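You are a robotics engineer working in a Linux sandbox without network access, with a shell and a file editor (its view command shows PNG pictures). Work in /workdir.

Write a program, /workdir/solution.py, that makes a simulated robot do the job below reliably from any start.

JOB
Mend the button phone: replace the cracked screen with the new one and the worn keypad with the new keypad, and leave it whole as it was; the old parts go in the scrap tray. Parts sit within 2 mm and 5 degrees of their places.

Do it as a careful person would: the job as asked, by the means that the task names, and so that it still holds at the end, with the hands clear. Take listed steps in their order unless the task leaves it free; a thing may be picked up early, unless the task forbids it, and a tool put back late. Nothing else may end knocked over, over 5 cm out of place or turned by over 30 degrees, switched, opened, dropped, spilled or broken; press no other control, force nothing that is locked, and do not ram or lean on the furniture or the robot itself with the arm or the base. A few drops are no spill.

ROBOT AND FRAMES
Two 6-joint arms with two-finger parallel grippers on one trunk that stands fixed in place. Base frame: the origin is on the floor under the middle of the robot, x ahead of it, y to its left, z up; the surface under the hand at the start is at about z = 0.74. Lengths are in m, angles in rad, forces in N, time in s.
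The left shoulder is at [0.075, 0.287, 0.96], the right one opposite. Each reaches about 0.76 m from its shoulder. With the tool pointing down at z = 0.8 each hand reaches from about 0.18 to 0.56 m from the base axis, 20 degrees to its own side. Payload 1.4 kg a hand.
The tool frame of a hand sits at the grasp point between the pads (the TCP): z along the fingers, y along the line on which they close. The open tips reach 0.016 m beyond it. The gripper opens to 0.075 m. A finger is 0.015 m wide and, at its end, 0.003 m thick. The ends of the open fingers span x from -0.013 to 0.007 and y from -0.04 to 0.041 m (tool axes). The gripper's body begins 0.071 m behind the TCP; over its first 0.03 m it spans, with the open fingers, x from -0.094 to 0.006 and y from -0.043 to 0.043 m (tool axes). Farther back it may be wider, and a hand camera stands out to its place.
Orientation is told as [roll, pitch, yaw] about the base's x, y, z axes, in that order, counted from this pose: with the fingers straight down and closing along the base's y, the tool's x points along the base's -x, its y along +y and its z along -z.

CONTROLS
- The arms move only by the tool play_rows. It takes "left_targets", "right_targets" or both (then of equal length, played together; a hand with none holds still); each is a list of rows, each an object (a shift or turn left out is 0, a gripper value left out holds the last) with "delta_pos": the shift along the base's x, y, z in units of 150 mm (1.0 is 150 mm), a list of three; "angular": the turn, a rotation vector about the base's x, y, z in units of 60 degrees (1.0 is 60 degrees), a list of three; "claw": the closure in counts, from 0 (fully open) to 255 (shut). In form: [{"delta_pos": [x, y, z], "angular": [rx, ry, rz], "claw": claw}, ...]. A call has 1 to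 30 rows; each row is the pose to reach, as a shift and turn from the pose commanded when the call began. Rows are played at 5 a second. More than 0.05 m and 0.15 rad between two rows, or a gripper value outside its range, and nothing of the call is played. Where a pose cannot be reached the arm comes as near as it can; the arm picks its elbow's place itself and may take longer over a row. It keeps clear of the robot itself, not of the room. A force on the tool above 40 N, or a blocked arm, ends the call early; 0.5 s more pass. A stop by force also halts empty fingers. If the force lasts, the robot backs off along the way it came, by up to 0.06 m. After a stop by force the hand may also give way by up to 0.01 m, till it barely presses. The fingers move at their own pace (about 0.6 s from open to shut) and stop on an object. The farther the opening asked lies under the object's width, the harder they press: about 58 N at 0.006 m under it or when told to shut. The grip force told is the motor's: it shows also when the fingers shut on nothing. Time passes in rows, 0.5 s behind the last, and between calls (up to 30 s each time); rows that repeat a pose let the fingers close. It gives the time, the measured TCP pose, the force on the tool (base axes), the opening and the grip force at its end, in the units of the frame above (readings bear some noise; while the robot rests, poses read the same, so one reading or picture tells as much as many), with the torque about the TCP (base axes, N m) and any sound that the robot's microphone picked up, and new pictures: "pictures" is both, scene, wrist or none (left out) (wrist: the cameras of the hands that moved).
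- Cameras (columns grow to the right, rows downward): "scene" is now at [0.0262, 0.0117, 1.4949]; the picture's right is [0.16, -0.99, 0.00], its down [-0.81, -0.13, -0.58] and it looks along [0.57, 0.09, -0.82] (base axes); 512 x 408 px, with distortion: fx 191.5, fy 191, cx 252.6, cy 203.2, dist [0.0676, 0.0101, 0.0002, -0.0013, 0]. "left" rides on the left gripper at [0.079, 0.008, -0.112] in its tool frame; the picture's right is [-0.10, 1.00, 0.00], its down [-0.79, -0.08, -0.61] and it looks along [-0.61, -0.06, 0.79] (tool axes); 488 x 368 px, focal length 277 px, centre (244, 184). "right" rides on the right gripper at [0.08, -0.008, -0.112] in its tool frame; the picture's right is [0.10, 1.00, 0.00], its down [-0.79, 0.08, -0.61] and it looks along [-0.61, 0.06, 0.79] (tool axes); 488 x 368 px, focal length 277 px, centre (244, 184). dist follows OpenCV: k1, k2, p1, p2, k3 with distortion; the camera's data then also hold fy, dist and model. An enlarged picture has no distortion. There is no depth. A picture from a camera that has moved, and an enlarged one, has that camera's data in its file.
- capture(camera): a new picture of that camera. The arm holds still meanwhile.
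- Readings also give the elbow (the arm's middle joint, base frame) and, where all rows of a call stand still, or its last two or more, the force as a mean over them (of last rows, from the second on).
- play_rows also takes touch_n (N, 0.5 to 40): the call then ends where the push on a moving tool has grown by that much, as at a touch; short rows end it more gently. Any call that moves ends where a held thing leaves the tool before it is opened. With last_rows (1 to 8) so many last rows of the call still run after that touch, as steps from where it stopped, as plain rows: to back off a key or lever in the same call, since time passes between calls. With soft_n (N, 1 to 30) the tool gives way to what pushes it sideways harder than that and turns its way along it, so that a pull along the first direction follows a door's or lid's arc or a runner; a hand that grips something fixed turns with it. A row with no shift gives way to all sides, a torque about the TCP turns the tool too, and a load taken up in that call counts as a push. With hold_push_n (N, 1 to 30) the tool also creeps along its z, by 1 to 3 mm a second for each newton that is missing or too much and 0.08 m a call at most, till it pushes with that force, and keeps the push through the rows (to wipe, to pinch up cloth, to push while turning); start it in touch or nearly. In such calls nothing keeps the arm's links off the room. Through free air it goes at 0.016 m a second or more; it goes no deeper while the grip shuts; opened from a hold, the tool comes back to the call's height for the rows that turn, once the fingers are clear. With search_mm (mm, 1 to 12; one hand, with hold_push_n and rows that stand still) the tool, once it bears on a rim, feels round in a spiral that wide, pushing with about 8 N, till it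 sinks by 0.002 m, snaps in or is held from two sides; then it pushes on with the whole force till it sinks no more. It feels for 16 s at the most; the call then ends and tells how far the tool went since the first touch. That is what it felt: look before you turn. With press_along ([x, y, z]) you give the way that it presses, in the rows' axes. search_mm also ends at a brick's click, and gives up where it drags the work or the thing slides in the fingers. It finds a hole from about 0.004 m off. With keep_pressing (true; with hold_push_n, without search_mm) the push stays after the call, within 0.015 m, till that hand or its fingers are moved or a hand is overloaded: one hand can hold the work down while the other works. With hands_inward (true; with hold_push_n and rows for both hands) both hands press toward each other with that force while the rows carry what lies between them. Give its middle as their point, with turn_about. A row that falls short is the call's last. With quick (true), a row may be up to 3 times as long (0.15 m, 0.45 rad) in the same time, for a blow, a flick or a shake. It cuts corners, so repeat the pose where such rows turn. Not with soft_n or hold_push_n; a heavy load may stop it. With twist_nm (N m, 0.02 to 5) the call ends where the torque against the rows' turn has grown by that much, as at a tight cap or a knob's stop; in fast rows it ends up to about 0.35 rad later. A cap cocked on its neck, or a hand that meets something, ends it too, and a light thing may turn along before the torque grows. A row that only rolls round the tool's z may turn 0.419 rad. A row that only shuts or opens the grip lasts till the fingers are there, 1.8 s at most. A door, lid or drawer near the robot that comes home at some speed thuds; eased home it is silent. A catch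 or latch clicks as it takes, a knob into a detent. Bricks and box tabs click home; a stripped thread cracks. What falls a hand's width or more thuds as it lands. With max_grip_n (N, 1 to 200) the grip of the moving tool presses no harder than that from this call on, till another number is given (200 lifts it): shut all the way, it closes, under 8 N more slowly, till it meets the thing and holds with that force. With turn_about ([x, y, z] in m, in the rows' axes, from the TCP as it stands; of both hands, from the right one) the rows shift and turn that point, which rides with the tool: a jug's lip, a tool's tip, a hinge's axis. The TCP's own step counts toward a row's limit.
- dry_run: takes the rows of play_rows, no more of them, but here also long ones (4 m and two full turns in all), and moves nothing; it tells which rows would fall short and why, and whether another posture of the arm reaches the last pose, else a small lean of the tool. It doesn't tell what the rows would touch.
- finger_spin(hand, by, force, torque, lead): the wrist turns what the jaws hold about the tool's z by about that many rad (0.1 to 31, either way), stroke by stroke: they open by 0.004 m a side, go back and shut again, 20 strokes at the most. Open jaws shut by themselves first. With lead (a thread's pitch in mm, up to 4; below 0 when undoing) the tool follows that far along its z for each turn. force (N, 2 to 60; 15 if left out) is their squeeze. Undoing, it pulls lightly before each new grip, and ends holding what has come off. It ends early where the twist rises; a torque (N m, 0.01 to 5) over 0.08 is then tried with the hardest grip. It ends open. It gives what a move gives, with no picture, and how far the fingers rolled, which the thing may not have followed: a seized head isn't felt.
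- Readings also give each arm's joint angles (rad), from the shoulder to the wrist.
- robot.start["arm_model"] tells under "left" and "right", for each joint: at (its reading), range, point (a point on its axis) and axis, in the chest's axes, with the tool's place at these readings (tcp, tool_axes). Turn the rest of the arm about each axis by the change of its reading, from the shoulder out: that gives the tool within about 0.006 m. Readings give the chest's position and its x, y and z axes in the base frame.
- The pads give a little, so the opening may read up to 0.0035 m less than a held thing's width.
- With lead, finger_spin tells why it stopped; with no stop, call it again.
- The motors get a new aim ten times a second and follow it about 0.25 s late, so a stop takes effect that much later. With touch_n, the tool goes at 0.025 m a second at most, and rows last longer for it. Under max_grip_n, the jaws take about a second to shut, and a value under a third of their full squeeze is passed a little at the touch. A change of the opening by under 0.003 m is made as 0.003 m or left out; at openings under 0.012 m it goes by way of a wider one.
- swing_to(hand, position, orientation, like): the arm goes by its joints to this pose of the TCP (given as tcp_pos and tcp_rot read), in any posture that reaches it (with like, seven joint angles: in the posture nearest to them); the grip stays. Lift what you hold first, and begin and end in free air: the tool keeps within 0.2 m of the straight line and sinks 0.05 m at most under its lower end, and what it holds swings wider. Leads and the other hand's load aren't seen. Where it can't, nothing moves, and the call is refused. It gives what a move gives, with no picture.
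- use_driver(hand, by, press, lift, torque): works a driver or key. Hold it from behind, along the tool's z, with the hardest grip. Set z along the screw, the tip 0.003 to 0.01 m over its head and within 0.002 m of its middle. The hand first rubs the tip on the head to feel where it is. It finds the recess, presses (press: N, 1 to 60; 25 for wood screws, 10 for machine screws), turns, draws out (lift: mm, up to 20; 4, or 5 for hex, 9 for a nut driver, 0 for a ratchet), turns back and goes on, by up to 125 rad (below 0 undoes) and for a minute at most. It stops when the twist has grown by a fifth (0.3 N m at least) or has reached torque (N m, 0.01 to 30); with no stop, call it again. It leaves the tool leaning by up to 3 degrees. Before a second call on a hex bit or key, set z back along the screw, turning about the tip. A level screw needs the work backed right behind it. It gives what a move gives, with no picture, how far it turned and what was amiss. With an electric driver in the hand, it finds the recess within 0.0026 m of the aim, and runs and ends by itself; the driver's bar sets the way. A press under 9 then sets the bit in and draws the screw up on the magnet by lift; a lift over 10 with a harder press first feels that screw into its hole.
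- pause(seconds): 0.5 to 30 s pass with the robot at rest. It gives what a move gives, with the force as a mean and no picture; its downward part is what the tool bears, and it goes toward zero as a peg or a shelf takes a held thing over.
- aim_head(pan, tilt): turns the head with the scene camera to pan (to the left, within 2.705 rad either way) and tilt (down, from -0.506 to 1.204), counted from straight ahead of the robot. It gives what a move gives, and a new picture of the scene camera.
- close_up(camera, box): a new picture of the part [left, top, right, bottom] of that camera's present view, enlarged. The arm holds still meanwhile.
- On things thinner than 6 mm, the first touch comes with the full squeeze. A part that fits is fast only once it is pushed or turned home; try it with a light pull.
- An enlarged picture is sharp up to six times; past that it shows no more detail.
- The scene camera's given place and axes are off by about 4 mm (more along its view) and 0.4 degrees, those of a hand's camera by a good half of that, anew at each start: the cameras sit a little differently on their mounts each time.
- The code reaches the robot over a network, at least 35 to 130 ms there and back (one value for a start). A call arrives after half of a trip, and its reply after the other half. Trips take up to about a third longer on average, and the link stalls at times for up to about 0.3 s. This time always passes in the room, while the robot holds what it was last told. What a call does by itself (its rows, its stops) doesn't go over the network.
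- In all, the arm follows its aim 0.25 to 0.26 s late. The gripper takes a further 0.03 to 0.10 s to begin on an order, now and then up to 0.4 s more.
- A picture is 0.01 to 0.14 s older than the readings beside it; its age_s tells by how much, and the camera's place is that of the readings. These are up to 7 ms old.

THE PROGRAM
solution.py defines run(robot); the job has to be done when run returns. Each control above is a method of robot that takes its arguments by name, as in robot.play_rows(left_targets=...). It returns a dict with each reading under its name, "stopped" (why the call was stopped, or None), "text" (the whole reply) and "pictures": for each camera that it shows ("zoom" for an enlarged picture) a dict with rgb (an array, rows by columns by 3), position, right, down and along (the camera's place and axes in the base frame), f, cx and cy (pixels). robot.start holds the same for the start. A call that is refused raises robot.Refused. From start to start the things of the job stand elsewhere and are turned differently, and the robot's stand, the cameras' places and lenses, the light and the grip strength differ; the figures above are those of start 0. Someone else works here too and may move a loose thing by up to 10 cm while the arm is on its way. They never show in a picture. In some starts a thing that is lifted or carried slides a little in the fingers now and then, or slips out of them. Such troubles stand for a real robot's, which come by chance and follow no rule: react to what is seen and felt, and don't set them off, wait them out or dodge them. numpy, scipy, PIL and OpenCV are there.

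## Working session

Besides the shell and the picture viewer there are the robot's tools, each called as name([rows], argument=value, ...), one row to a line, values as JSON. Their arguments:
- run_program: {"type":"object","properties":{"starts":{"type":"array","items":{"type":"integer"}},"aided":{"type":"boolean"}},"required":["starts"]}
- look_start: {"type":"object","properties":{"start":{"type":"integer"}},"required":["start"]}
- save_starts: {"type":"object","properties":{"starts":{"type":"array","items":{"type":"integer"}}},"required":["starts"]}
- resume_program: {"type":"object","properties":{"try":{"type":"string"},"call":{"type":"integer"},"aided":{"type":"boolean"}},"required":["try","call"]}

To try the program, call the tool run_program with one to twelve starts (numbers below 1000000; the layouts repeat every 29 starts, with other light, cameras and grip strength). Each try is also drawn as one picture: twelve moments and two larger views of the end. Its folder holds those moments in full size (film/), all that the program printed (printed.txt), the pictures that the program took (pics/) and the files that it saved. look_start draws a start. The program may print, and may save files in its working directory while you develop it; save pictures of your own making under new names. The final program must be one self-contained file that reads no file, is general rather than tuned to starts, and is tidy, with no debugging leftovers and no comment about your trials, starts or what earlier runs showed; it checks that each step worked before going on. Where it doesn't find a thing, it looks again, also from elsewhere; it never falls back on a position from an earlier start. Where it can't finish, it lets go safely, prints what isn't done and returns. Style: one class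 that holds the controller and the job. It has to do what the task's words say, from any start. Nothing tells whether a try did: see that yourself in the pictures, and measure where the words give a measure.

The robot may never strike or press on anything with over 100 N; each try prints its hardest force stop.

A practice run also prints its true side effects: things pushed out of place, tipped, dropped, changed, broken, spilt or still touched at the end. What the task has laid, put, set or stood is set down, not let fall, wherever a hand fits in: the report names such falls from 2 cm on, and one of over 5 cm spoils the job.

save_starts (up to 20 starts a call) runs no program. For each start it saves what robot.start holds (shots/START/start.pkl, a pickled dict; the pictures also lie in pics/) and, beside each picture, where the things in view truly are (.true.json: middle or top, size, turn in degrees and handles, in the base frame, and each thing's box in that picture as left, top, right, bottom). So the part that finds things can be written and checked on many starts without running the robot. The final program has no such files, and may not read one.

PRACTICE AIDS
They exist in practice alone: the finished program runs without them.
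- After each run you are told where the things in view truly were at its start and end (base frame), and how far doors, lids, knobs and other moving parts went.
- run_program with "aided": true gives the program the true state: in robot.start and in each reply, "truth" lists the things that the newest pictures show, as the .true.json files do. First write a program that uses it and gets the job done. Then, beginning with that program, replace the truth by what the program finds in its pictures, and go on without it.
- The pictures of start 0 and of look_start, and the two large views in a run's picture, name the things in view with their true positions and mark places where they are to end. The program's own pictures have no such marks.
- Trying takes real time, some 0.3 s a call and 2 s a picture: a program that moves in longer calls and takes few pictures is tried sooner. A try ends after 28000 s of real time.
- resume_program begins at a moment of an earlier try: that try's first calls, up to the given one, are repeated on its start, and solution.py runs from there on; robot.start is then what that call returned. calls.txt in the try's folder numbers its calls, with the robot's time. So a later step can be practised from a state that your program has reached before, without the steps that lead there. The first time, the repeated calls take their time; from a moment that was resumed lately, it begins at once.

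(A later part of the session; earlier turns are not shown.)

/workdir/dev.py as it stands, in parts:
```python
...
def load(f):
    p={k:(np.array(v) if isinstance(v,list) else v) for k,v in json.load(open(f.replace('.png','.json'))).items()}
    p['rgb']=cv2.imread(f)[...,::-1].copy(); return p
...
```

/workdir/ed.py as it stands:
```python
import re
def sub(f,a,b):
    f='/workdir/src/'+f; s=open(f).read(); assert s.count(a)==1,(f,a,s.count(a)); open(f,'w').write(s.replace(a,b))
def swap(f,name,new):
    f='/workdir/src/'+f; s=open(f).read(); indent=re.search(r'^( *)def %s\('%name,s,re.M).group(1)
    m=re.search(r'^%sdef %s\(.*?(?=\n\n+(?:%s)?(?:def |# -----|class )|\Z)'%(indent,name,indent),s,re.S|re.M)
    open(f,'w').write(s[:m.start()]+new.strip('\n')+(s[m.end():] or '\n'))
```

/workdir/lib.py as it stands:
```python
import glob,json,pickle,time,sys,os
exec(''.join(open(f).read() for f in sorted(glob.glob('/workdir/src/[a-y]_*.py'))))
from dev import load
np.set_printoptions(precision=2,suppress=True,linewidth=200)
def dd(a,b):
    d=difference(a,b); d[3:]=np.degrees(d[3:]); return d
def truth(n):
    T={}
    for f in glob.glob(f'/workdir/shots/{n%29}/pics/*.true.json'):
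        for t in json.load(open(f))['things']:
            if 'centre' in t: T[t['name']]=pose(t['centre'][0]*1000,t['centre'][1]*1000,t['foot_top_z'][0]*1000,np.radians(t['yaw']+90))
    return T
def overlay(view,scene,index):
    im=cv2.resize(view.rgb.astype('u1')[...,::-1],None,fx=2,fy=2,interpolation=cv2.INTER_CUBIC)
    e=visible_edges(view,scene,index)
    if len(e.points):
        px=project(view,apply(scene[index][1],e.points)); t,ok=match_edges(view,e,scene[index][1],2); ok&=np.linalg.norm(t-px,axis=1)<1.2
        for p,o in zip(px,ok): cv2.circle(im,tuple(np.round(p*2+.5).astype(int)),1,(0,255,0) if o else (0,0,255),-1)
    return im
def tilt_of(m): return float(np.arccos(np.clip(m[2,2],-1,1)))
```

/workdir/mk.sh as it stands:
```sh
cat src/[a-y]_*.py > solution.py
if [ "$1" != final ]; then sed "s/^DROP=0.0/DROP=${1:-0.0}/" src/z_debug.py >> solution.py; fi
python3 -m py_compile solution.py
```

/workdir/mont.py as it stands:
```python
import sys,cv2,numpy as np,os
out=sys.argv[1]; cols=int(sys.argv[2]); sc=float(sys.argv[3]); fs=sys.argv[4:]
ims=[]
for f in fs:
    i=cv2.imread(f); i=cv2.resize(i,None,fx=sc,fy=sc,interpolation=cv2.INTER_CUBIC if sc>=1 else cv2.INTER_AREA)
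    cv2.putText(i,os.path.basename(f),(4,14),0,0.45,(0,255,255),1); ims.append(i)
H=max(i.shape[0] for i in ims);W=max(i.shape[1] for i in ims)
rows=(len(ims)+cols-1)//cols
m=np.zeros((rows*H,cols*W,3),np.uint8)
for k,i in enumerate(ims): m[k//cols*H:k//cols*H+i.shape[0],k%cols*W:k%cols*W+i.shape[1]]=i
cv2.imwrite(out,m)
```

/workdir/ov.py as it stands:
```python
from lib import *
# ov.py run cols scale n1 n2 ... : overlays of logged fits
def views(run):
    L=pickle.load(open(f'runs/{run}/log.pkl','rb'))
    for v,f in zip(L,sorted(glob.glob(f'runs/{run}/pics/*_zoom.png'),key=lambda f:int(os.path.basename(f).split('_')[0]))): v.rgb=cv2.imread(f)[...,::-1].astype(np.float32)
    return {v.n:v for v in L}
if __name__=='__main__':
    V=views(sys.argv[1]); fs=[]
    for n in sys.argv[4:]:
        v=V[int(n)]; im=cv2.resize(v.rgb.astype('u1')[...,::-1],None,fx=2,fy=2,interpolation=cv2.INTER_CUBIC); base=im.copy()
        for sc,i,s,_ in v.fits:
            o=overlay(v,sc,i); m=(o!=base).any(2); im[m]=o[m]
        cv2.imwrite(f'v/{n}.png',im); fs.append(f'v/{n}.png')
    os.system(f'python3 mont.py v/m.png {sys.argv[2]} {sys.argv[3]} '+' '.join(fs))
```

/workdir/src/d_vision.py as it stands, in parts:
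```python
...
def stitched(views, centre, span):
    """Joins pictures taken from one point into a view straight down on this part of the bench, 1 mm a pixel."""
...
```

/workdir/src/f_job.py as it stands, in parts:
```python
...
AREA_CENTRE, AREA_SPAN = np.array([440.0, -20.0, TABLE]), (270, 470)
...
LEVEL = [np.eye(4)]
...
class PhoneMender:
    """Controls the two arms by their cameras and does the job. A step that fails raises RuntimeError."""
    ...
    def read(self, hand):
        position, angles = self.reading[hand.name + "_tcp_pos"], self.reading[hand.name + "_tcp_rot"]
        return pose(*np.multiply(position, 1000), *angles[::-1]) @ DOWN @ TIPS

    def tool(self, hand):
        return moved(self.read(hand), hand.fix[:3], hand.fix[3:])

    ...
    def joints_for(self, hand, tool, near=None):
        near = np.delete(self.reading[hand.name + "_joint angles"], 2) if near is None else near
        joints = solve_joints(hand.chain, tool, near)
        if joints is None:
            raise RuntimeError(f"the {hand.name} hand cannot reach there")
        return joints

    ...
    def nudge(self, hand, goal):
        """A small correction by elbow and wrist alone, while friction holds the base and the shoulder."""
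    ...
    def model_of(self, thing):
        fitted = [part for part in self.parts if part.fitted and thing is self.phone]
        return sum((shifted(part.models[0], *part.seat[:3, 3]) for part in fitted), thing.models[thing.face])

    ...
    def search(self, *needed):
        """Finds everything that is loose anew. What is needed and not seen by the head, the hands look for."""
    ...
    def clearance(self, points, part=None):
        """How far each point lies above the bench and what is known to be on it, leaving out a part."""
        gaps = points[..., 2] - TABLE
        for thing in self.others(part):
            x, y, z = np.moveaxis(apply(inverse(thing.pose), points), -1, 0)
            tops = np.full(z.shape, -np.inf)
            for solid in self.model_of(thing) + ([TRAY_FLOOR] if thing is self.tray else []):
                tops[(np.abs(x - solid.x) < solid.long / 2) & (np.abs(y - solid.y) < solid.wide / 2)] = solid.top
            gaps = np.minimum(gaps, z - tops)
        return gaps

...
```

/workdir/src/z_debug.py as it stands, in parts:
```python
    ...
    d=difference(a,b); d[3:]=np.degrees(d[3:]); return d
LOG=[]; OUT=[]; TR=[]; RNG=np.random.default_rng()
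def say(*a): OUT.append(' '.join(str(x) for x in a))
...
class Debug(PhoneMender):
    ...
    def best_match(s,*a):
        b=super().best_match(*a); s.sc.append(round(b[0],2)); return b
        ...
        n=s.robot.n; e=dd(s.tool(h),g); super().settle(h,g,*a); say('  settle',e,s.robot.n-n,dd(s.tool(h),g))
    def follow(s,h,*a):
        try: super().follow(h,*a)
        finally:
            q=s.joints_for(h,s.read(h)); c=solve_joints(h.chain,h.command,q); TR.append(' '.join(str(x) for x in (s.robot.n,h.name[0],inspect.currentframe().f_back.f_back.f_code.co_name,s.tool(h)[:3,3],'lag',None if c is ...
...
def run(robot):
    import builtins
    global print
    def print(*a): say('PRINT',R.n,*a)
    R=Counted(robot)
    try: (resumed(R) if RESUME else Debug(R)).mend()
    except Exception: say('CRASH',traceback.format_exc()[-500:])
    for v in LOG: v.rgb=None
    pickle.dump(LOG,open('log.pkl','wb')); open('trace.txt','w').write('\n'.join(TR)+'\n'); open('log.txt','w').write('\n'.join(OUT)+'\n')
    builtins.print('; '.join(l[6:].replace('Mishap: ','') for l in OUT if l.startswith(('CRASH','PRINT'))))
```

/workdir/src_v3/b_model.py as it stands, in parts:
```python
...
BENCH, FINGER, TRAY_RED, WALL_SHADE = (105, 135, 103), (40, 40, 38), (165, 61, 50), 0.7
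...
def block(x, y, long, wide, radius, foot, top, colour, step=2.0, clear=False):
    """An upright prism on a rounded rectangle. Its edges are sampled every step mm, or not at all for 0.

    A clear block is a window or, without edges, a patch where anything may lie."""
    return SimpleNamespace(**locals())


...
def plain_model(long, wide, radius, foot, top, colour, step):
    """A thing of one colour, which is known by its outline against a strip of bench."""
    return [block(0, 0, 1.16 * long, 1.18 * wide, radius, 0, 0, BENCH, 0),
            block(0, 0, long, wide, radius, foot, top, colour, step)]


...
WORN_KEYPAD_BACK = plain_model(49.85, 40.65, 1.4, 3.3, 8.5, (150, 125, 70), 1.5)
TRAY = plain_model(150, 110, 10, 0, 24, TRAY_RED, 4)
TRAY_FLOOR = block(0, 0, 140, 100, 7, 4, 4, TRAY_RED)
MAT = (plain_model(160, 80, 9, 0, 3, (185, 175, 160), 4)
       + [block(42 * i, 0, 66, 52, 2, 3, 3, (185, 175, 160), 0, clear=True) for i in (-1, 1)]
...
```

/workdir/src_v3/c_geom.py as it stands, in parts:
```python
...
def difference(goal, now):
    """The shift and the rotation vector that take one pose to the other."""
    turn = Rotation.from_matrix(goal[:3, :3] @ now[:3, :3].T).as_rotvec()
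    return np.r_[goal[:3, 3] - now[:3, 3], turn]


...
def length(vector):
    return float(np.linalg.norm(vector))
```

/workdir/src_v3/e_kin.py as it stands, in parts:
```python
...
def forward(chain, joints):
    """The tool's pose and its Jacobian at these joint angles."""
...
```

```bash
cd /workdir && sed -n 14,33p runs/034_start69/log.txt | cut -c1-150;  sed -n 47,64p runs/034_start69/log.txt | cut -c1-150 | grep -v "spot o"; awk '$1>=53 && $1<=114' runs/034_start69/trace.txt | awk 'NR<22 || $3!="nudge"' | cut -c1-110; python3 ov.py 034_start69 2 0.5 67 111
```

```text
  sight 26 phone 0.96 [0.9 1.9 0.0 0.1 0.0 0.3]
  settle [-1.2 -1.4 -0.0 -0.3  0.2 -0.4] 6 [-0.2  0.0 -0.4  0.1 -0.4  0.3]
  sight 33 phone 0.96 [-0.5 -1.1 -0.0 -0.0 -0.1 -0.1]
  !! 40 play_rows None ['heard: pop']
  sight 42 front shell 0.92 0.74 [ 0.0  0.0  0.7  0.0  0.2 -0.0]
 picked 42 w 49.0 corner [-1.7 -0.0  1.4] [ -0.1 -27.9   0.2]
  !! 43 play_rows stopped in row 10 (left hand): the held thing left the tool; the commanded pose is now the measured one []
PRINT 43 Mishap: the front shell slipped out of the fingers
  spot o48 scrap tray True [1.9] [-0.0 -0.0  0.0  0.0  0.0  0.0] 
  spot o48 parts mat True [1.91] [ 0.0 -0.0  0.0  0.0  0.0  0.0] 
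  spot o48 new screen True [1.9] [ 0.0  0.0 -0.0 -0.0 -0.0 -0.0] 
  spot o48 new keypad True [1.76] [-0.0  0.0 -0.0 -0.1 -0.1 -0.1] 
  spot o48 front shell True [1.56] [ -2.0   0.2 -42.5   1.4  -1.0  -0.1] 
GRIP 48 cracked screen [546.3  24.3 766.0   0.0   0.0   0.2] left [0.0, 0.54, 0.0] z 4.4 open 18 cost 0.6 0s
  sight 51 phone 0.92 [-0.7 -0.8  0.6 -0.1  0.1 -0.3]
GRIP 51 cracked screen [546.3  24.3 766.0   0.0   0.0   0.2] left [0.0, 0.54, 0.0] z 4.4 open 18 cost 0.6 0s
  settle [-0.0  0.2  1.8  0.2  0.1 -0.0] 0 [-0.0  0.2  1.8  0.2  0.1 -0.0]
  sight 53 phone 0.93 [-0.1  0.3 -0.6  0.2 -0.0  0.0]
  settle [-0.3 -0.3  4.0  0.1  0.2 -0.0] 3 [ 0.2  0.3 -0.5 -0.4  0.0 -0.2]
  sight 58 phone 0.92 [ 0.9  1.0  0.5 -0.1  0.1  0.2]
GRIP 119 cracked screen [548.3  24.2 765.8  -0.2   0.8  -0.1] left [3.0, 0.66, 0.0] z 5.0 open 5 cost 2.1 1s
  sight 122 phone 0.72 0.72 0.72 0.70 [-4.3  0.3  1.0  1.7  1.1 -0.4]
  spot 123 cracked screen True [1.69] [-1.9  0.7  0.3  0.0 -0.8  0.3] 
GRIP 123 cracked screen [546.4  24.9 766.1  -0.2   0.1   0.3] left [0.0, 0.54, 0.0] z 4.4 open 18 cost 2.6 1s
  sight 126 phone 0.97 [ 2.9 -2.1 -1.3 -1.6 -1.2  0.2]
  spot 127 cracked screen True [1.72] [-0.6 -0.4  0.1  0.1  0.2 -0.1] 
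GRIP 127 cracked screen [545.8  24.4 766.2  -0.1   0.3   0.2] left [0.0, 0.54, 0.0] z 4.4 open 18 cost 2.6 1s
  settle [-0.0 -1.4 -0.5 -0.0  0.2 -0.2] 0 [-0.0 -1.4 -0.5 -0.0  0.2 -0.2]
  sight 129 cracked screen 0.88 [ 1.0  0.2  0.5  0.0 -0.2  0.0]
  settle [ 1.4 -0.8  3.4 -0.2 -0.1  0.0] 7 [-0.1 -0.2  0.0  0.1 -0.1 -0.2]
  sight 138 cracked screen 0.89 [ 0.1  0.5 -0.1 -0.0  0.0  0.0]
  sight 142 cracked screen 0.89 0.73 [ 0.1  0.0 -0.1  0.1  0.0  0.1]
54 l move [549.7  24.1 774.4] lag [  0  12  14 -17   2   1] [-0.5, 0.0, 0.6] w58.7 0.1
55 l nudge [551.5  24.2 772.5] lag [  2   0  16 -15   3  -1] [-1.0, -0.2, -0.1] w58.7 0.1
56 l nudge [551.2  24.3 771.6] lag [  0   1  15 -12  -3  -3] [0.1, -0.1, 0.5] w58.7 0.1
57 l nudge [550.2  24.7 769.9] lag [  1  -1  15 -11   0   0] [0.5, 0.3, 0.3] w58.7 0.0
59 l nudge [548.3  24.4 769.5] lag [ 0  1 -5 -3  5  1] [-1.4, 0.2, -0.7] w58.7 0.1
60 l nudge [551.5  23.3 773.2] lag [ 2  0  7 -9 10  3] [-1.0, 0.5, 0.7] w58.7 0.1
61 l nudge [551.3  24.4 771.5] lag [-1  1  4 -4  3  1] [0.5, -1.3, 0.3] w58.7 0.0
62 l nudge [549.3  24.7 768.5] lag [-1 -1 -2  1 -5  0] [1.1, -1.3, -0.7] w58.7 0.0
63 l nudge [548.4  24.9 768.3] lag [ 0  1 -9  4 -4  0] [-2.5, 1.3, 0.4] w58.7 0.2
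64 l nudge [551.1  24.1 771.6] lag [ 1 -1  1 -2  2  0] [-1.3, 0.5, 0.1] w58.7 0.1
65 l nudge [550.8  23.8 771.1] lag [ 0  1  2  1 -2  0] [1.3, -1.3, 0.2] w58.7 0.0
66 l nudge [547.8  25.5 767.3] lag [ -1   0 -10   6  -2   0] [-0.4, 0.3, -1.0] w58.7 0.1
68 l nudge [548.8  24.6 769.3] lag [-1  0 -9  4 -2 -1] [-0.7, 0.6, 0.5] w58.7 0.1
69 l nudge [548.9  24.6 769.6] lag [  0   1 -12   4   3  -1] [0.8, 0.0, -1.6] w58.7 0.0
70 l nudge [551.2  23.2 771.6] lag [-1  0 -8  2  1 -2] [-0.2, 0.1, -0.3] w58.7 0.2
71 l nudge [549.0  25.7 768.7] lag [ 1 -1 -3  1  1 -2] [0.2, -0.1, -0.4] w58.7 0.0
72 l nudge [547.6  25.7 768.6] lag [ -1   3 -11   1  -2  -2] [-0.8, 1.4, -0.8] w58.7 0.0
73 l nudge [550.8  24.1 772.5] lag [  1  -1   1 -10  -2  -3] [-0.6, 0.3, -0.1] w58.7 0.0
74 l nudge [551.7  23.7 772.7] lag [  0  -1   9 -12  -4  -4] [0.1, 0.0, 0.3] w58.7 0.0
75 l nudge [549.2  25.4 767.2] lag [ 0 -1 -4 -1 -5 -4] [1.2, -1.5, -0.5] w58.7 0.1
77 l nudge [547.9  24.9 767.1] lag [  0   2 -17  10  -1  -2] [-0.4, 0.4, 0.1] w58.7 0.0
86 l shut [547.7  24.2 766.0] lag [ -2  -1 -11   9   9  -2] [0.3, 0.2, -0.5] w50.0 15.9
87 l shut [547.7  24.2 766.0] lag [ -2  -1 -11   9   9  -2] [0.5, 0.2, 1.0] w50.0 16.4
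88 l grasp [548.1  24.5 766.3] lag [ -2   0 -12  10   8  -1] [0.0, -0.4, 0.4] w59.0 0.1
89 l move [547.5  25.3 766.7] lag [ -2  10 -26  20   2   0] [-0.8, 0.5, 0.6] w59.0 0.1
103 l shut [549.9  24.7 768.0] lag [ 2  0 -6  4  5 -2] [-0.8, 0.5, 0.3] w50.0 16.9
104 l shut [549.9  24.7 768.0] lag [ 2  0 -6  4  5 -2] [-1.6, 1.2, 0.4] w50.0 17.8
105 l grasp [549.9  24.5 768.0] lag [ 1 -1 -5  4  5 -2] [-0.3, 0.7, -0.2] w59.0 0.1
106 l move [548.8  25.3 767.8] lag [  0   7 -18  15   1   4] [-1.7, 1.2, -0.4] w59.0 0.1
112 l shut [548.2  24.4 768.0] lag [ 0 -2 -2 -3  6  2] [1.4, -0.3, 0.7] w50.0 16.1
113 l shut [548.2  24.4 768.0] lag [ 0 -2 -2 -3  6  2] [1.4, -1.0, -0.7] w50.0 16.3
114 l grasp [548.1  24.2 768.0] lag [-1 -1 -5  0  4  1] [0.7, -0.4, -0.2] w59.0 0.1
```

View /workdir/v/m.png

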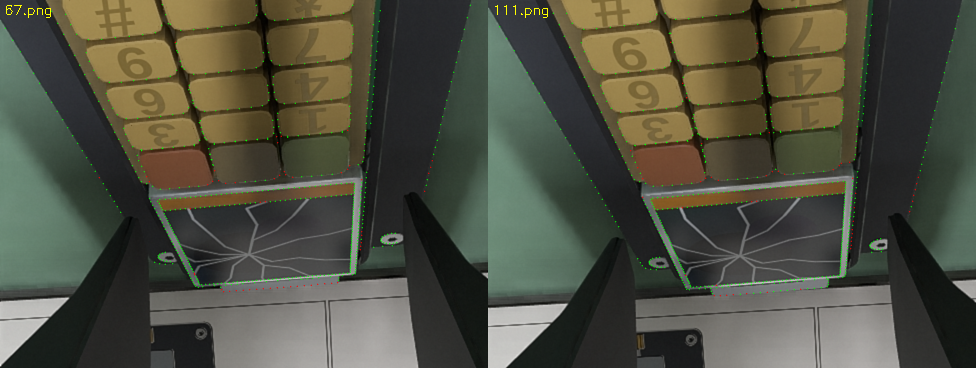

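```bash
cd /workdir && python3 - <<'E'
from ed import *
sub('z_debug.py',"    def follow(s,h,*a):","""    def nudge(s,h,g):
        q=s.joints_for(h,s.read(h)); c0=s.joints_for(h,h.command); e=difference(g,s.tool(h)); super().nudge(h,g)
        NU.append(dict(n=s.robot.n,hand=h.name,q=q,c0=c0,e=e,J=forward(h.chain,q)[1],c=s.joints_for(h,h.command),q1=s.joints_for(h,s.read(h)),by=inspect.currentframe().f_back.f_code.co_name,load=h.load and h.load.name))
    def follow(s,h,*a):""")
sub('z_debug.py',"LOG=[]; OUT=[];","NU=[]; LOG=[]; OUT=[];")
sub('z_debug.py',"pickle.dump(LOG,open('log.pkl','wb'));","pickle.dump(LOG,open('log.pkl','wb')); pickle.dump(NU,open('nu.pkl','wb'));")
E
cat > t22.py <<'E'
from lib import *
from ov import views
import re
st=pickle.load(open('shots/0/start.pkl','rb')); R=[]
for r in sorted(glob.glob('runs/03[24]*'))[::2]+['runs/032_start48']:
    V=views(r[5:]); ns=[int(m) for m in re.findall(r'spot o(\d+) scrap tray',open(r+'/log.txt').read())]
    for n in ns[:2]:
        ov=stitched([V[n-1],V[n]],AREA_CENTRE,np.add(AREA_SPAN,50)); m=PhoneMender(SimpleNamespace(start=st)); row=[]
        for patch in (None,(124,64),(128,76),(136,70)):
            m.tray.models=[TRAY[:2]+([block(0,0,*patch,7,14,14,TRAY_RED,0,clear=True)] if patch else [])]
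            s,p=m.best_match(ov,m.tray,AREA_CENTRE,AREA_SPAN,np.radians(np.arange(-90,90,6)),LEVEL)
            if not patch: p0=p
            row+=[s,length((p-p0)[:2,3])]
        R.append(row)
R=np.array(R); print(R.min(0),R.mean(0),R.max(0),sep='\n')
E
python3 t22.py
```

```text
[1.29 0.   1.6  0.   1.58 0.   1.6  0.  ]
[1.63 0.   1.79 0.   1.78 0.14 1.78 0.  ]
[1.93 0.   1.91 0.09 1.9  2.91 1.9  0.09]
```

```bash
cd /workdir && python3 - <<'E'
from ed import *
sub('b_model.py',"""TRAY = plain_model(150, 110, 10, 0, 24, TRAY_RED, 4)
TRAY_FLOOR = block(0, 0, 140, 100, 7, 4, 4, TRAY_RED)
""","""TRAY = (plain_model(150, 110, 10, 0, 24, TRAY_RED, 4)
        + [block(0, 0, 140, 100, 7, 4, 4, TRAY_RED, 0), block(0, 0, 124, 64, 7, 4, 4, TRAY_RED, 0, clear=True)])
""")
sub('f_job.py',"self.model_of(thing) + ([TRAY_FLOOR] if thing is self.tray else []):","self.model_of(thing):")
E
sed -i 's/for patch in (None,(124,64),(128,76),(136,70)):/for patch in (None,1):/; s/m.tray.models=\[TRAY\[:2\]+.*/m.tray.models=[TRAY if patch else TRAY[:2]]/' t22.py && python3 t22.py && bash mk.sh 0.15
```

```text
[1.29 0.   1.6  0.  ]
[1.63 0.   1.79 0.  ]
[1.93 0.   1.91 0.09]
```

run_program(starts=[70,72,76,78,81,84,86,97], aided=true)

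```text
start 70: the program ran to its end; ended at 466 s after 385 calls; force stops 0; side effects: none; picture: runs/035_start70/film.png
truly, at the start (base frame, m): new screen middle [0.536, -0.114, 0.756], turned -68.0 degrees; new keypad middle [0.457, -0.145, 0.757], turned -68.0 degrees; front shell middle [0.52, 0.07, 0.77], turned -90.0 degrees; cracked screen middle [0.546, 0.07, 0.769], turned -90.0 degrees; worn keypad middle [0.494, 0.07, 0.77], turned -90.0 degrees; mend scrap top [0.525, 0.27, 0.744], turned -90.0 degrees; small parts mat middle [0.497, -0.13, 0.746], turned -68.0 degrees; press plate middle [0.495, -0.342, 0.756], turned -90.0 degrees; scrap tray middle [0.525, 0.27, 0.752], turned -90.0 degrees; thumb nut middle [0.597, -0.27, 0.747], turned 0.0 degrees; thumb nut middle [0.597, -0.325, 0.747], turned 0.0 degrees; thumb nut middle [0.597, -0.38, 0.747], turned 0.0 degrees
truly, at the end (base frame, m): new screen middle [0.546, 0.07, 0.769], turned -90.0 degrees; new keypad middle [0.494, 0.07, 0.77], turned -90.0 degrees; front shell middle [0.52, 0.07, 0.77], turned -90.0 degrees; cracked screen middle [0.561, 0.271, 0.747], turned -94.0 degrees; worn keypad middle [0.492, 0.27, 0.748], turned -94.0 degrees; mend scrap top [0.525, 0.27, 0.744], turned -90.0 degrees; press plate middle [0.495, -0.342, 0.756], turned -90.0 degrees; press base middle [0.495, -0.55, 0.767], turned -90.0 degrees; scrap tray middle [0.525, 0.27, 0.752], turned -90.0 degrees; thumb nut middle [0.597, -0.38, 0.747], turned 0.0 degrees; thumb nut middle [0.597, -0.435, 0.747], turned 0.0 degrees; thumb nut middle [0.597, -0.325, 0.747], turned 0.0 degrees; thumb nut middle [0.597, -0.27, 0.747], turned 0.0 degrees; small parts mat middle [0.497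, -0.13, 0.746], turned -68.0 degrees
385 The phone is mended.

start 72: the program ran to its end; ended at 620 s after 523 calls; force stops 0; side effects: none; picture: runs/035_start72/film.png
truly, at the start (base frame, m): new screen middle [0.433, -0.118, 0.756], turned -73.0 degrees; new keypad middle [0.353, -0.143, 0.757], turned -73.0 degrees; front shell middle [0.52, 0.02, 0.77], turned -90.0 degrees; cracked screen middle [0.546, 0.02, 0.769], turned -90.0 degrees; worn keypad middle [0.494, 0.02, 0.77], turned -90.0 degrees; mend scrap top [0.525, 0.22, 0.744], turned -90.0 degrees; small parts mat middle [0.393, -0.13, 0.746], turned -73.0 degrees; scrap tray middle [0.525, 0.22, 0.752], turned -90.0 degrees; press plate middle [0.495, -0.392, 0.756], turned -90.0 degrees; thumb nut middle [0.597, -0.32, 0.747], turned 0.0 degrees; thumb nut middle [0.597, -0.375, 0.747], turned 0.0 degrees
truly, at the end (base frame, m): new screen middle [0.546, 0.02, 0.769], turned -90.0 degrees; new keypad middle [0.494, 0.02, 0.77], turned -90.0 degrees; front shell middle [0.52, 0.02, 0.77], turned -90.0 degrees; cracked screen middle [0.56, 0.22, 0.747], turned -98.0 degrees; worn keypad middle [0.496, 0.219, 0.748], turned -99.0 degrees; mend scrap top [0.525, 0.22, 0.744], turned -90.0 degrees; press plate middle [0.495, -0.392, 0.756], turned -90.0 degrees; small parts mat middle [0.393, -0.13, 0.746], turned -73.0 degrees; press base middle [0.495, -0.6, 0.767], turned -90.0 degrees; scrap tray middle [0.525, 0.22, 0.752], turned -90.0 degrees; thumb nut middle [0.597, -0.375, 0.747], turned 0.0 degrees; thumb nut middle [0.597, -0.43, 0.747], turned 0.0 degrees; thumb nut middle [0.597, -0.32, 0.747], turned 0.0 degrees; thumb nut middle [0.597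, -0.485, 0.747], turned 0.0 degrees
drop 0.24; 76 the cracked screen slipped out of the fingers; drop 0.04; 180 the worn keypad slipped out of the fingers; 523 The phone is mended.

start 76: the program ran to its end; ended at 398 s after 326 calls; force stops 0; side effects: none; picture: runs/035_start76/film.png
truly, at the start (base frame, m): new screen middle [0.622, -0.319, 0.756], turned -99.0 degrees; new keypad middle [0.539, -0.306, 0.757], turned -99.0 degrees; front shell middle [0.52, -0.13, 0.77], turned -90.0 degrees; cracked screen middle [0.546, -0.13, 0.769], turned -90.0 degrees; worn keypad middle [0.494, -0.13, 0.77], turned -90.0 degrees; mend scrap top [0.525, 0.07, 0.744], turned -90.0 degrees; small parts mat middle [0.581, -0.312, 0.746], turned -99.0 degrees; scrap tray middle [0.525, 0.07, 0.752], turned -90.0 degrees; press plate middle [0.495, -0.542, 0.756], turned -90.0 degrees; thumb nut middle [0.597, -0.47, 0.747], turned 0.0 degrees; thumb nut middle [0.597, -0.525, 0.747], turned 0.0 degrees; thumb nut middle [0.597, -0.58, 0.747], turned 0.0 degrees
truly, at the end (base frame, m): new screen middle [0.546, -0.13, 0.769], turned -90.0 degrees; new keypad middle [0.494, -0.13, 0.77], turned -90.0 degrees; front shell middle [0.52, -0.13, 0.77], turned -90.0 degrees; cracked screen middle [0.563, 0.074, 0.747], turned -52.0 degrees; worn keypad middle [0.497, 0.075, 0.748], turned -48.0 degrees; mend scrap top [0.525, 0.07, 0.744], turned -90.0 degrees; press plate middle [0.495, -0.542, 0.756], turned -90.0 degrees; small parts mat middle [0.581, -0.312, 0.746], turned -99.0 degrees; thumb nut middle [0.597, -0.47, 0.747], turned 0.0 degrees; thumb nut middle [0.597, -0.525, 0.747], turned 0.0 degrees; thumb nut middle [0.597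, -0.58, 0.747], turned 0.0 degrees
326 The phone is mended.

start 78: the program ran to its end; ended at 586 s after 464 calls; force stops 0; side effects: none; picture: runs/035_start78/film.png
truly, at the start (base frame, m): new screen middle [0.606, -0.299, 0.756], turned -86.0 degrees; new keypad middle [0.523, -0.305, 0.757], turned -86.0 degrees; front shell middle [0.52, -0.13, 0.77], turned -90.0 degrees; cracked screen middle [0.546, -0.13, 0.769], turned -90.0 degrees; worn keypad middle [0.494, -0.13, 0.77], turned -90.0 degrees; mend scrap top [0.525, 0.07, 0.744], turned -90.0 degrees; small parts mat middle [0.565, -0.302, 0.746], turned -86.0 degrees; press plate middle [0.495, -0.542, 0.756], turned -90.0 degrees; scrap tray middle [0.525, 0.07, 0.752], turned -90.0 degrees; thumb nut middle [0.597, -0.47, 0.747], turned 0.0 degrees; thumb nut middle [0.597, -0.525, 0.747], turned 0.0 degrees; thumb nut middle [0.597, -0.58, 0.747], turned 0.0 degrees; thumb nut middle [0.597, -0.635, 0.747], turned 0.0 degrees
truly, at the end (base frame, m): new screen middle [0.546, -0.13, 0.769], turned -90.0 degrees; new keypad middle [0.494, -0.13, 0.77], turned -90.0 degrees; front shell middle [0.52, -0.13, 0.77], turned -90.0 degrees; cracked screen middle [0.563, 0.073, 0.747], turned -54.0 degrees; worn keypad middle [0.493, 0.072, 0.748], turned -50.0 degrees; mend scrap top [0.525, 0.07, 0.744], turned -90.0 degrees; press plate middle [0.495, -0.542, 0.756], turned -90.0 degrees; small parts mat middle [0.567, -0.301, 0.746], turned -86.0 degrees; thumb nut middle [0.597, -0.47, 0.747], turned 0.0 degrees; thumb nut middle [0.597, -0.525, 0.747], turned 0.0 degrees; thumb nut middle [0.597, -0.58, 0.747], turned 0.0 degrees
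drop 0.41; 167 the new screen slipped out of the fingers; 172 the new screen is out of reach; drop 0.48; 316 the new keypad slipped out of the fingers; 464 The phone is mended.

start 81: the program ran to its end; ended at 371 s after 301 calls; force stops 0; side effects: none; picture: runs/035_start81/film.png
truly, at the start (base frame, m): new screen middle [0.514, -0.117, 0.756], turned -98.0 degrees; new keypad middle [0.431, -0.106, 0.757], turned -98.0 degrees; front shell middle [0.52, 0.02, 0.77], turned -90.0 degrees; cracked screen middle [0.546, 0.02, 0.769], turned -90.0 degrees; worn keypad middle [0.494, 0.02, 0.77], turned -90.0 degrees; mend scrap top [0.525, 0.22, 0.744], turned -90.0 degrees; press plate middle [0.495, -0.392, 0.756], turned -90.0 degrees; scrap tray middle [0.525, 0.22, 0.752], turned -90.0 degrees; press base middle [0.495, -0.6, 0.767], turned -90.0 degrees; small parts mat middle [0.472, -0.111, 0.746], turned -98.0 degrees; thumb nut middle [0.597, -0.43, 0.747], turned 0.0 degrees; thumb nut middle [0.597, -0.485, 0.747], turned 0.0 degrees; thumb nut middle [0.597, -0.375, 0.747], turned 0.0 degrees; thumb nut middle [0.597, -0.32, 0.747], turned 0.0 degrees; glued phone middle [0.47, -0.79, 0.745], turned -90.0 degrees
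truly, at the end (base frame, m): new screen middle [0.546, 0.02, 0.769], turned -90.0 degrees; new keypad middle [0.494, 0.02, 0.77], turned -90.0 degrees; front shell middle [0.52, 0.02, 0.77], turned -90.0 degrees; cracked screen middle [0.567, 0.219, 0.747], turned -100.0 degrees; worn keypad middle [0.493, 0.2, 0.748], turned -103.0 degrees; mend scrap top [0.525, 0.22, 0.744], turned -90.0 degrees; press plate middle [0.495, -0.392, 0.756], turned -90.0 degrees; press base middle [0.495, -0.6, 0.767], turned -90.0 degrees; scrap tray middle [0.525, 0.22, 0.752], turned -90.0 degrees; thumb nut middle [0.597, -0.375, 0.747], turned 0.0 degrees; thumb nut middle [0.597, -0.43, 0.747], turned 0.0 degrees; thumb nut middle [0.597, -0.32, 0.747], turned 0.0 degrees; thumb nut middle [0.597, -0.485, 0.747], turned 0.0 degrees; small parts mat middle [0.472, -0.111, 0.746], turned -98.0 degrees
143 the worn keypad slipped out of the fingers; 301 The phone is mended.

start 84: the program ran to its end; ended at 487 s after 372 calls; force stops 0; side effects: none; picture: runs/035_start84/film.png
truly, at the start (base frame, m): new screen middle [0.464, -0.049, 0.756], turned -72.0 degrees; new keypad middle [0.384, -0.075, 0.757], turned -72.0 degrees; front shell middle [0.47, 0.07, 0.77], turned -90.0 degrees; cracked screen middle [0.496, 0.07, 0.769], turned -90.0 degrees; worn keypad middle [0.444, 0.07, 0.77], turned -90.0 degrees; mend scrap top [0.475, 0.27, 0.744], turned -90.0 degrees; small parts mat middle [0.424, -0.062, 0.746], turned -72.0 degrees; scrap tray middle [0.475, 0.27, 0.752], turned -90.0 degrees; press plate middle [0.445, -0.342, 0.756], turned -90.0 degrees; thumb nut middle [0.547, -0.27, 0.747], turned 0.0 degrees; thumb nut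 middle [0.547, -0.325, 0.747], turned 0.0 degrees
truly, at the end (base frame, m): new screen middle [0.496, 0.07, 0.769], turned -90.0 degrees; new keypad middle [0.444, 0.07, 0.77], turned -90.0 degrees; front shell middle [0.47, 0.07, 0.77], turned -90.0 degrees; cracked screen middle [0.512, 0.27, 0.747], turned -93.0 degrees; worn keypad middle [0.445, 0.271, 0.748], turned -93.0 degrees; mend scrap top [0.475, 0.27, 0.744], turned -90.0 degrees; press plate middle [0.445, -0.342, 0.756], turned -90.0 degrees; press base middle [0.445, -0.55, 0.767], turned -90.0 degrees; scrap tray middle [0.475, 0.27, 0.752], turned -90.0 degrees; thumb nut middle [0.547, -0.38, 0.747], turned 0.0 degrees; thumb nut middle [0.547, -0.435, 0.747], turned 0.0 degrees; thumb nut middle [0.547, -0.325, 0.747], turned 0.0 degrees; thumb nut middle [0.547, -0.27, 0.747], turned 0.0 degrees; small parts mat middle [0.424, -0.062, 0.746], turned -72.0 degrees; glued phone middle [0.42, -0.74, 0.745], turned -90.0 degrees
drop 0.25; 76 the cracked screen slipped out of the fingers; drop 0.34; 296 the front shell slipped out of the fingers; 372 The phone is mended.

start 86: the program ran to its end; ended at 368 s after 327 calls; force stops 0; side effects: none; picture: runs/035_start86/film.png
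truly, at the start (base frame, m): new screen middle [0.419, -0.054, 0.756], turned -87.0 degrees; new keypad middle [0.335, -0.058, 0.757], turned -87.0 degrees; front shell middle [0.47, 0.07, 0.77], turned -90.0 degrees; cracked screen middle [0.496, 0.07, 0.769], turned -90.0 degrees; worn keypad middle [0.444, 0.07, 0.77], turned -90.0 degrees; mend scrap top [0.475, 0.27, 0.744], turned -90.0 degrees; small parts mat middle [0.377, -0.056, 0.746], turned -87.0 degrees; scrap tray middle [0.475, 0.27, 0.752], turned -90.0 degrees; press plate middle [0.445, -0.342, 0.756], turned -90.0 degrees; thumb nut middle [0.547, -0.27, 0.747], turned 0.0 degrees
truly, at the end (base frame, m): new screen middle [0.496, 0.07, 0.769], turned -90.0 degrees; new keypad middle [0.444, 0.07, 0.77], turned -90.0 degrees; front shell middle [0.47, 0.07, 0.77], turned -90.0 degrees; cracked screen middle [0.51, 0.269, 0.747], turned -93.0 degrees; worn keypad middle [0.444, 0.271, 0.748], turned -93.0 degrees; mend scrap top [0.475, 0.27, 0.744], turned -90.0 degrees; press plate middle [0.445, -0.342, 0.756], turned -90.0 degrees; press base middle [0.445, -0.55, 0.767], turned -90.0 degrees; scrap tray middle [0.475, 0.27, 0.752], turned -90.0 degrees; thumb nut middle [0.547, -0.38, 0.747], turned 0.0 degrees; thumb nut middle [0.547, -0.435, 0.747], turned 0.0 degrees; thumb nut middle [0.547, -0.325, 0.747], turned 0.0 degrees; thumb nut middle [0.547, -0.27, 0.747], turned 0.0 degrees; small parts mat middle [0.377, -0.056, 0.746], turned -87.0 degrees; glued phone middle [0.42, -0.74, 0.745], turned -90.0 degrees
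327 The phone is mended.

start 97: the program ran to its end; ended at 617 s after 420 calls; force stops 0; side effects: none; picture: runs/035_start97/film.png
truly, at the start (base frame, m): new screen middle [0.484, -0.174, 0.756], turned -99.0 degrees; new keypad middle [0.401, -0.161, 0.757], turned -99.0 degrees; front shell middle [0.52, 0.02, 0.77], turned -90.0 degrees; cracked screen middle [0.546, 0.02, 0.769], turned -90.0 degrees; worn keypad middle [0.494, 0.02, 0.77], turned -90.0 degrees; mend scrap top [0.525, 0.22, 0.744], turned -90.0 degrees; small parts mat middle [0.443, -0.168, 0.746], turned -99.0 degrees; scrap tray middle [0.525, 0.22, 0.752], turned -90.0 degrees; press plate middle [0.495, -0.392, 0.756], turned -90.0 degrees; thumb nut middle [0.597, -0.32, 0.747], turned 0.0 degrees; thumb nut middle [0.597, -0.375, 0.747], turned 0.0 degrees
truly, at the end (base frame, m): new screen middle [0.546, 0.02, 0.769], turned -90.0 degrees; new keypad middle [0.512, 0.074, 0.749], turned -6.0 degrees; front shell middle [0.388, 0.105, 0.744], turned -90.0 degrees; cracked screen middle [0.568, 0.221, 0.747], turned -99.0 degrees; worn keypad middle [0.495, 0.223, 0.748], turned -100.0 degrees; mend scrap top [0.526, 0.222, 0.744], turned -90.0 degrees; press plate middle [0.495, -0.392, 0.756], turned -90.0 degrees; small parts mat middle [0.443, -0.168, 0.746], turned -99.0 degrees; press base middle [0.495, -0.6, 0.767], turned -90.0 degrees; scrap tray middle [0.526, 0.222, 0.752], turned -90.0 degrees; thumb nut middle [0.597, -0.375, 0.747], turned 0.0 degrees; thumb nut middle [0.597, -0.43, 0.747], turned 0.0 degrees; thumb nut middle [0.597, -0.32, 0.747], turned 0.0 degrees; thumb nut middle [0.597, -0.485, 0.747], turned 0.0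 degrees
349 the left hand was stopped in row 6 (left hand): the arm was blocked; the commanded pose is now the measured one; 370 the left camera does not show the phone; 378 the left camera does not show the phone; 386 the left camera does not show the phone; 394 the left camera does not show the phone; 402 the left camera does not show the phone; 410 the left camera does not show the phone; 418 the left camera does not show the phone; 420 Not done: snapping the front shell on; checking that the old parts lie in the tray
```

```bash
cd /workdir && awk '/sits new keypad/{f=1} f; /PRINT 378/{exit}' runs/035_start97/log.txt | grep -v "spot o.*\(tray\|mat\|cracked\|worn\)" | cut -c1-150; awk '$1>=335 && $1<=362' runs/035_start97/trace.txt | cut -c1-110
```

```text
 MISFIT 293 sits new keypad [0.5 1.4 1.6] [0.24, -0.35, 1.42, 0.4, -0.02, -0.15] [0.494, 0.02, 0.77] 0
  sight 294 phone 0.92 [ 0.9  0.4  1.9 -0.1 -0.3 -0.1]
  sight 294 new keypad 0.83 [-1.0  0.2 -1.0 -0.6  0.0  0.1]
 MISFIT 294 sits new keypad [0.8 0.5 0.6] [-0.77, -0.19, 0.47, -0.25, -0.01, -0.02] [0.494, 0.02, 0.77] 0
GRIP 294 front shell [387.5 107.2 741.2   1.1  -0.8   0.3] left [0.0, 0.48, 0.0] z 4.7 open 18 cost 0.5 0s
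  spot 299 front shell True [1.62] [ 0.9  0.9 -2.5 -1.1  0.7 -0.0] 
GRIP 299 front shell [388.3 108.0 738.7  -0.0  -0.0   0.3] left [0.0, 0.48, 0.0] z 4.7 open 18 cost 0.5 0s
  settle [-0.0 -0.2  1.0  0.2  0.1  0.2] 0 [-0.0 -0.2  1.0  0.2  0.1  0.2]
  sight 301 front shell 0.94 [ 0.7  1.0 -0.2  0.1  0.1  0.3]
  settle [-1.1  0.3  0.4  0.1  0.1 -0.2] 6 [ 0.8 -0.0  0.3 -0.3 -0.8  0.1]
  sight 309 front shell 0.93 [ 0.1 -0.4  0.4 -0.1  0.0 -0.0]
  sight 316 front shell 0.89 0.72 [-0.4 -0.0  0.4  0.0  0.0 -0.1]
 picked 316 w 48.8 corner [-1.4  0.0  1.3] [  0.0 -28.4   0.2]
  sight 320 front shell 0.91 [-0.2  0.1  0.1  0.1  0.0  0.1]
  sight 320 phone 0.83 [0.2 1.2 1.0 0.2 0.3 0.2]
  sight 322 front shell 0.90 [ 0.1 -0.0 -0.1  0.1 -0.0 -0.0]
  sight 322 phone 0.82 [ 0.0  0.1 -0.1  0.1 -0.1  0.1]
  sight 324 front shell 0.90 [-0.1 -0.0  0.1 -0.0 -0.0 -0.0]
  sight 324 phone 0.86 [ 0.3 -0.1 -0.3  0.1 -0.1 -0.1]
  settle [-0.9 -0.2  2.1 -0.1  0.2 -0.1] 1 [-0.7 -0.3 -0.1 -0.1 -0.1  0.0]
  settle [-0.7 -0.3  5.9 -0.1 -0.1  0.0] 8 [-0.0 -0.2  1.4 -0.0 -1.0  0.0]
  sight 334 front shell 0.90 [-0.1 -0.0  0.0  0.0 -0.0 -0.0]
  sight 334 phone 0.74 [-0.2 -1.1  0.5 -0.5 -0.4 -0.1]
  settle [ 0.1  0.8  1.0  0.5 -0.6  0.1] 5 [-0.2  0.2 -0.3  0.2 -0.5  0.0]
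  sight 340 front shell 0.90 [ 0.2  0.0 -0.1  0.0 -0.1  0.0]
  sight 340 phone 0.77 [-0.0  0.4  0.2 -0.0  0.1  0.1]
  press 4 [0.1, -0.2, 4.7] [-1.4  0.1 -1.5  0.1  0.2  0.0]
  sight 345 front shell 0.90 [-0.1 -0.0  0.0 -0.0  0.2 -0.0]
  sight 345 phone 0.80 [-0.6 -0.3 -1.1 -0.0 -0.4 -0.1]
 MISFIT 345 insert front shell [1.0 1.0 1.2] [-0.83, 0.2, 0.97, 0.09, -0.19, 0.21] [0.52, 0.02, 0.771] 1
  press 9 [1.2, -0.9, 7.0] [-1.8 -0.9 -1.8 -0.0  0.4 -0.3]
  press 14 [1.4, -0.1, 13.6] [-1.7  0.4 -2.2  0.1  0.4 -0.1]
  press 19 [1.3, -0.1, 17.0] [-1.2 -0.1 -2.1 -0.0  0.5 -0.1]
  !! 349 play_rows stopped in row 6 (left hand): the arm was blocked; the commanded pose is now the measured one ['heard: snap', 'stops so far: 1']
PRINT 349 Mishap: the left hand was stopped in row 6 (left hand): the arm was blocked; the commanded pose is now the measured one
  !! 350 play_rows None ['stops so far: 1']
  !! 351 play_rows None ['heard: pop', 'stops so far: 1']
  !! 352 swing_to None ['stops so far: 1']
  !! 353 play_rows None ['stops so far: 1']
  !! 354 play_rows None ['stops so far: 1']
  !! 355 play_rows None ['stops so far: 1']
  !! 356 play_rows None ['stops so far: 1']
  !! 357 play_rows None ['stops so far: 1']
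  !! 358 play_rows None ['stops so far: 1']
  press 0 [-0.1, 0.3, 1.6] [-0.1 -0.4  1.1 -0.1 -0.1 -0.1]
  !! 359 play_rows None ['stops so far: 1']
  !! 360 play_rows None ['stops so far: 1']
  !! 361 play_rows None ['stops so far: 1']
  spot 362 front shell True [1.57] [ 0.5  0.0 -0.3  0.4  1.7  0.1] 
  !! 363 play_rows None ['stops so far: 1']
  !! 364 swing_to None ['stops so far: 1']
  !! 365 aim_head None ['stops so far: 1']
  spot o367 front shell True [1.76] [-1.7 -0.9  2.1  1.2 -1.5 -0.2] 
GRIP 367 new screen [550.4  18.1 766.0   0.0   0.0   0.3] left [0.0, 0.54, 0.0] z 4.4 open 18 cost 0.6 0s
  !! 368 play_rows None ['stops so far: 1']
  !! 369 swing_to None ['stops so far: 1']
  sight 370 phone 0.47 0.47 0.47 0.47 [0.0 0.0 0.0 0.0 0.0 0.0]
PRINT 370 Mishap: the left camera does not show the phone
  !! 371 play_rows None ['stops so far: 1']
  !! 372 swing_to None ['stops so far: 1']
  !! 373 aim_head None ['stops so far: 1']
  spot o375 new screen True [1.79] [ 2.2 -0.1 -0.2 -0.2  0.2 -0.0] 
  spot o375 front shell True [1.77] [-0.0 -0.0  0.0 -0.0  0.0 -0.0] 
GRIP 375 new screen [552.6  17.9 765.8  -0.2   0.2   0.2] left [0.0, 0.54, 0.0] z 4.4 open 18 cost 0.6 0s
  !! 376 play_rows None ['stops so far: 1']
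  !! 377 swing_to None ['stops so far: 1']
  sight 378 phone 0.48 0.48 0.48 0.48 [0.0 0.0 0.0 0.0 0.0 0.0]
PRINT 378 Mishap: the left camera does not show the phone
335 l nudge [529.1  17.9 775.7] lag [ 0  0  6 -4 -1  4] [1.0, 0.0, 0.0] w48.8 37.7
336 l nudge [528.4  18.6 774.3] lag [ 0  0  3 -1 -4  5] [0.1, -0.9, 0.7] w48.8 36.5
337 l nudge [528.2  18.7 774.2] lag [ 0  1 -5  3 -5  5] [-0.5, 1.0, -0.2] w48.8 37.2
338 l nudge [528.1  18.4 774.2] lag [ 0 -1 -4  1 -4  5] [-1.0, 0.6, -0.2] w48.8 36.9
339 l nudge [528.2  18.3 774.2] lag [ 0 -1 -4  0 -5  6] [-1.0, 0.0, -0.7] w48.8 37.1
341 l nudge [528.1  18.0 771.9] lag [ 0 -1  4 -2 -4  6] [0.7, 0.0, -0.3] w48.8 36.8
342 l nudge [528.1  17.7 771.4] lag [ 0  1  7 -6 -3  7] [0.0, 0.0, 1.5] w48.8 36.6
343 l nudge [528.7  17.8 771.5] lag [  0   0  15 -15   1   4] [0.7, -0.1, 0.3] w48.8 37.1
344 l press [527.3  17.9 770.0] lag [ -1  25  14  34 -10  -3] [0.1, -0.2, 4.7] w48.8 37.1
346 l press [526.1  17.3 769.3] lag [ -1  57  35  77 -19   0] [1.2, -0.9, 7.0] w48.8 37.1
347 l press [524.4  17.7 767.1] lag [  0  90  53 118 -34  -3] [1.4, -0.1, 13.6] w48.8 36.8
348 l press [523.2  17.6 765.0] lag [  1 120  79 155 -44  -3] [1.3, -0.1, 17.0] w48.8 36.9
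349 l press [527.9  16.8 770.1] lag [0 0 0 0 0 0] [-0.4, 1.4, 5.5] w48.8 36.7
350 l move [527.9  16.7 772.2] lag [  1 -38 -22  47   2   0] [2.2, -0.2, -8.0] w48.8 36.7
351 l move [386.9 104.3 781.3] lag [ -5 -27  -2   2  19  -5] [1.1, -0.2, -0.5] w48.8 36.7
352 l travel [389.6 106.0 786.3] lag [ -3 -14   0  -4   6  -3] [0.9, -0.8, -1.3] w48.8 37.1
353 l move [392.5 106.2 751.8] lag [ -4   8   9 -10   5  -1] [0.4, -0.4, 0.7] w48.8 36.8
354 l lay_down [391.5 106.6 748.0] lag [-5 11  4 -9  4 -2] [-0.5, -0.5, 0.5] w48.8 36.7
355 l lay_down [392.2 106.4 744.1] lag [-4 11  4 -6  5  0] [-0.3, 0.3, 0.1] w48.8 37.2
356 l lay_down [394.5 105.0 743.3] lag [-3 18  5 -4  5 -2] [0.3, -0.2, 1.8] w48.8 36.8
357 l lay_down [397.1 104.3 742.3] lag [-4 24  7 -3 -3 -2] [-2.4, -0.3, 4.8] w48.8 37.0
358 l press [397.0 103.9 743.4] lag [-1  4 -1  0  0  2] [-0.1, 0.3, 1.6] w48.8 36.8
359 l nudge [396.9 103.8 743.6] lag [  0   1 -14  21   0   3] [0.2, -0.4, -0.7] w48.8 36.9
360 l release [396.4 103.5 743.7] lag [ 0  0 -7  8  3  2] [-0.5, 0.3, 0.1] w66.8 0.1
361 l move [395.7 104.1 761.1] lag [  0 -10  -9   8   1   2] [0.5, 0.4, -1.1] w66.8 0.1
```

```bash
cd /workdir && cat > snap.py <<'E'
import glob,re,sys
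import numpy as np
R=[]
for r in sorted(glob.glob('runs/0*')):
    if int(r[5:8])<int(sys.argv[1]): continue
    try: L=open(r+'/log.txt').read().split('\n'); T={int(l.split()[0]):l for l in open(r+'/trace.txt') if l.strip()}
    except: continue
    for i,l in enumerate(L):
        if l.startswith(' picked'): lean=l.split('[')[2].split()[1]
        if 'heard: snap' in l:
            n=int(l.split()[1]); m=re.match(r'  press (\d+)',L[i+1]); g=lambda n:(re.search(r'lag \[(.*?)\] \[.*, (.*?)\]',T[n]))
            if not g(n): continue
            lag=np.array(g(n)[1].split(),int)
            R.append((lag[1],r[6:8]+'/'+r.split('start')[1],m and m[1],lean,lag[1:4].tolist(),g(n-1) and g(n-1)[2],g(n)[2]))
R.sort(reverse=True)
for x in R[:14]: print(*x[1:])
import collections; print(collections.Counter(x[2] for x in R))
print('before',sorted(float(x[5]) for x in R if x[5])[-8:],'after',sorted(float(x[6]) for x in R)[:10])
E
python3 snap.py 20; grep -l "blocked" runs/*/log.txt runs/*/printed.txt 2>/dev/null; grep -h "blocked" runs/0[0-2]*/log.txt runs/0[0-2]*/printed.txt 2>/dev/null | cut -c1-160 | head -5
```

```text
32/49 24 -14.2 [138, 71, 36] 17.9 22.7
33/58 24 -13.7 [136, 76, 9] 18.2 24.2
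32/44 24 -11.0 [136, 73, 24] 29.9 25.0
25/25 24 -14.0 [136, 76, 41] 17.8 23.0
35/76 24 -14.1 [134, 80, 35] 18.8 22.5
33/52 19 -28.7 [120, 70, 152] 13.5 18.4
32/43 19 -28.4 [120, 69, 160] 12.3 17.6
24/23 19 -27.6 [120, 69, 149] 12.6 17.8
34/69 19 -28.0 [119, 71, 153] 13.1 18.2
34/68 19 -28.6 [119, 74, 175] 12.6 17.0
35/81 19 -28.1 [118, 75, 152] 12.1 16.7
35/72 19 -28.1 [117, 76, 156] 12.8 15.5
32/41 19 -21.3 [117, 61, 95] 14.7 17.0
33/59 19 -14.5 [113, 50, 27] 13.7 18.9
Counter({'19': 48, '24': 5, None: 4})
before [15.1, 15.1, 17.0, 17.8, 17.9, 18.2, 18.8, 29.9] after [-0.7, 0.9, 1.4, 5.5, 15.5, 16.6, 16.7, 16.7, 16.7, 16.7]
runs/035_start97/log.txt
runs/035_start97/printed.txt
```

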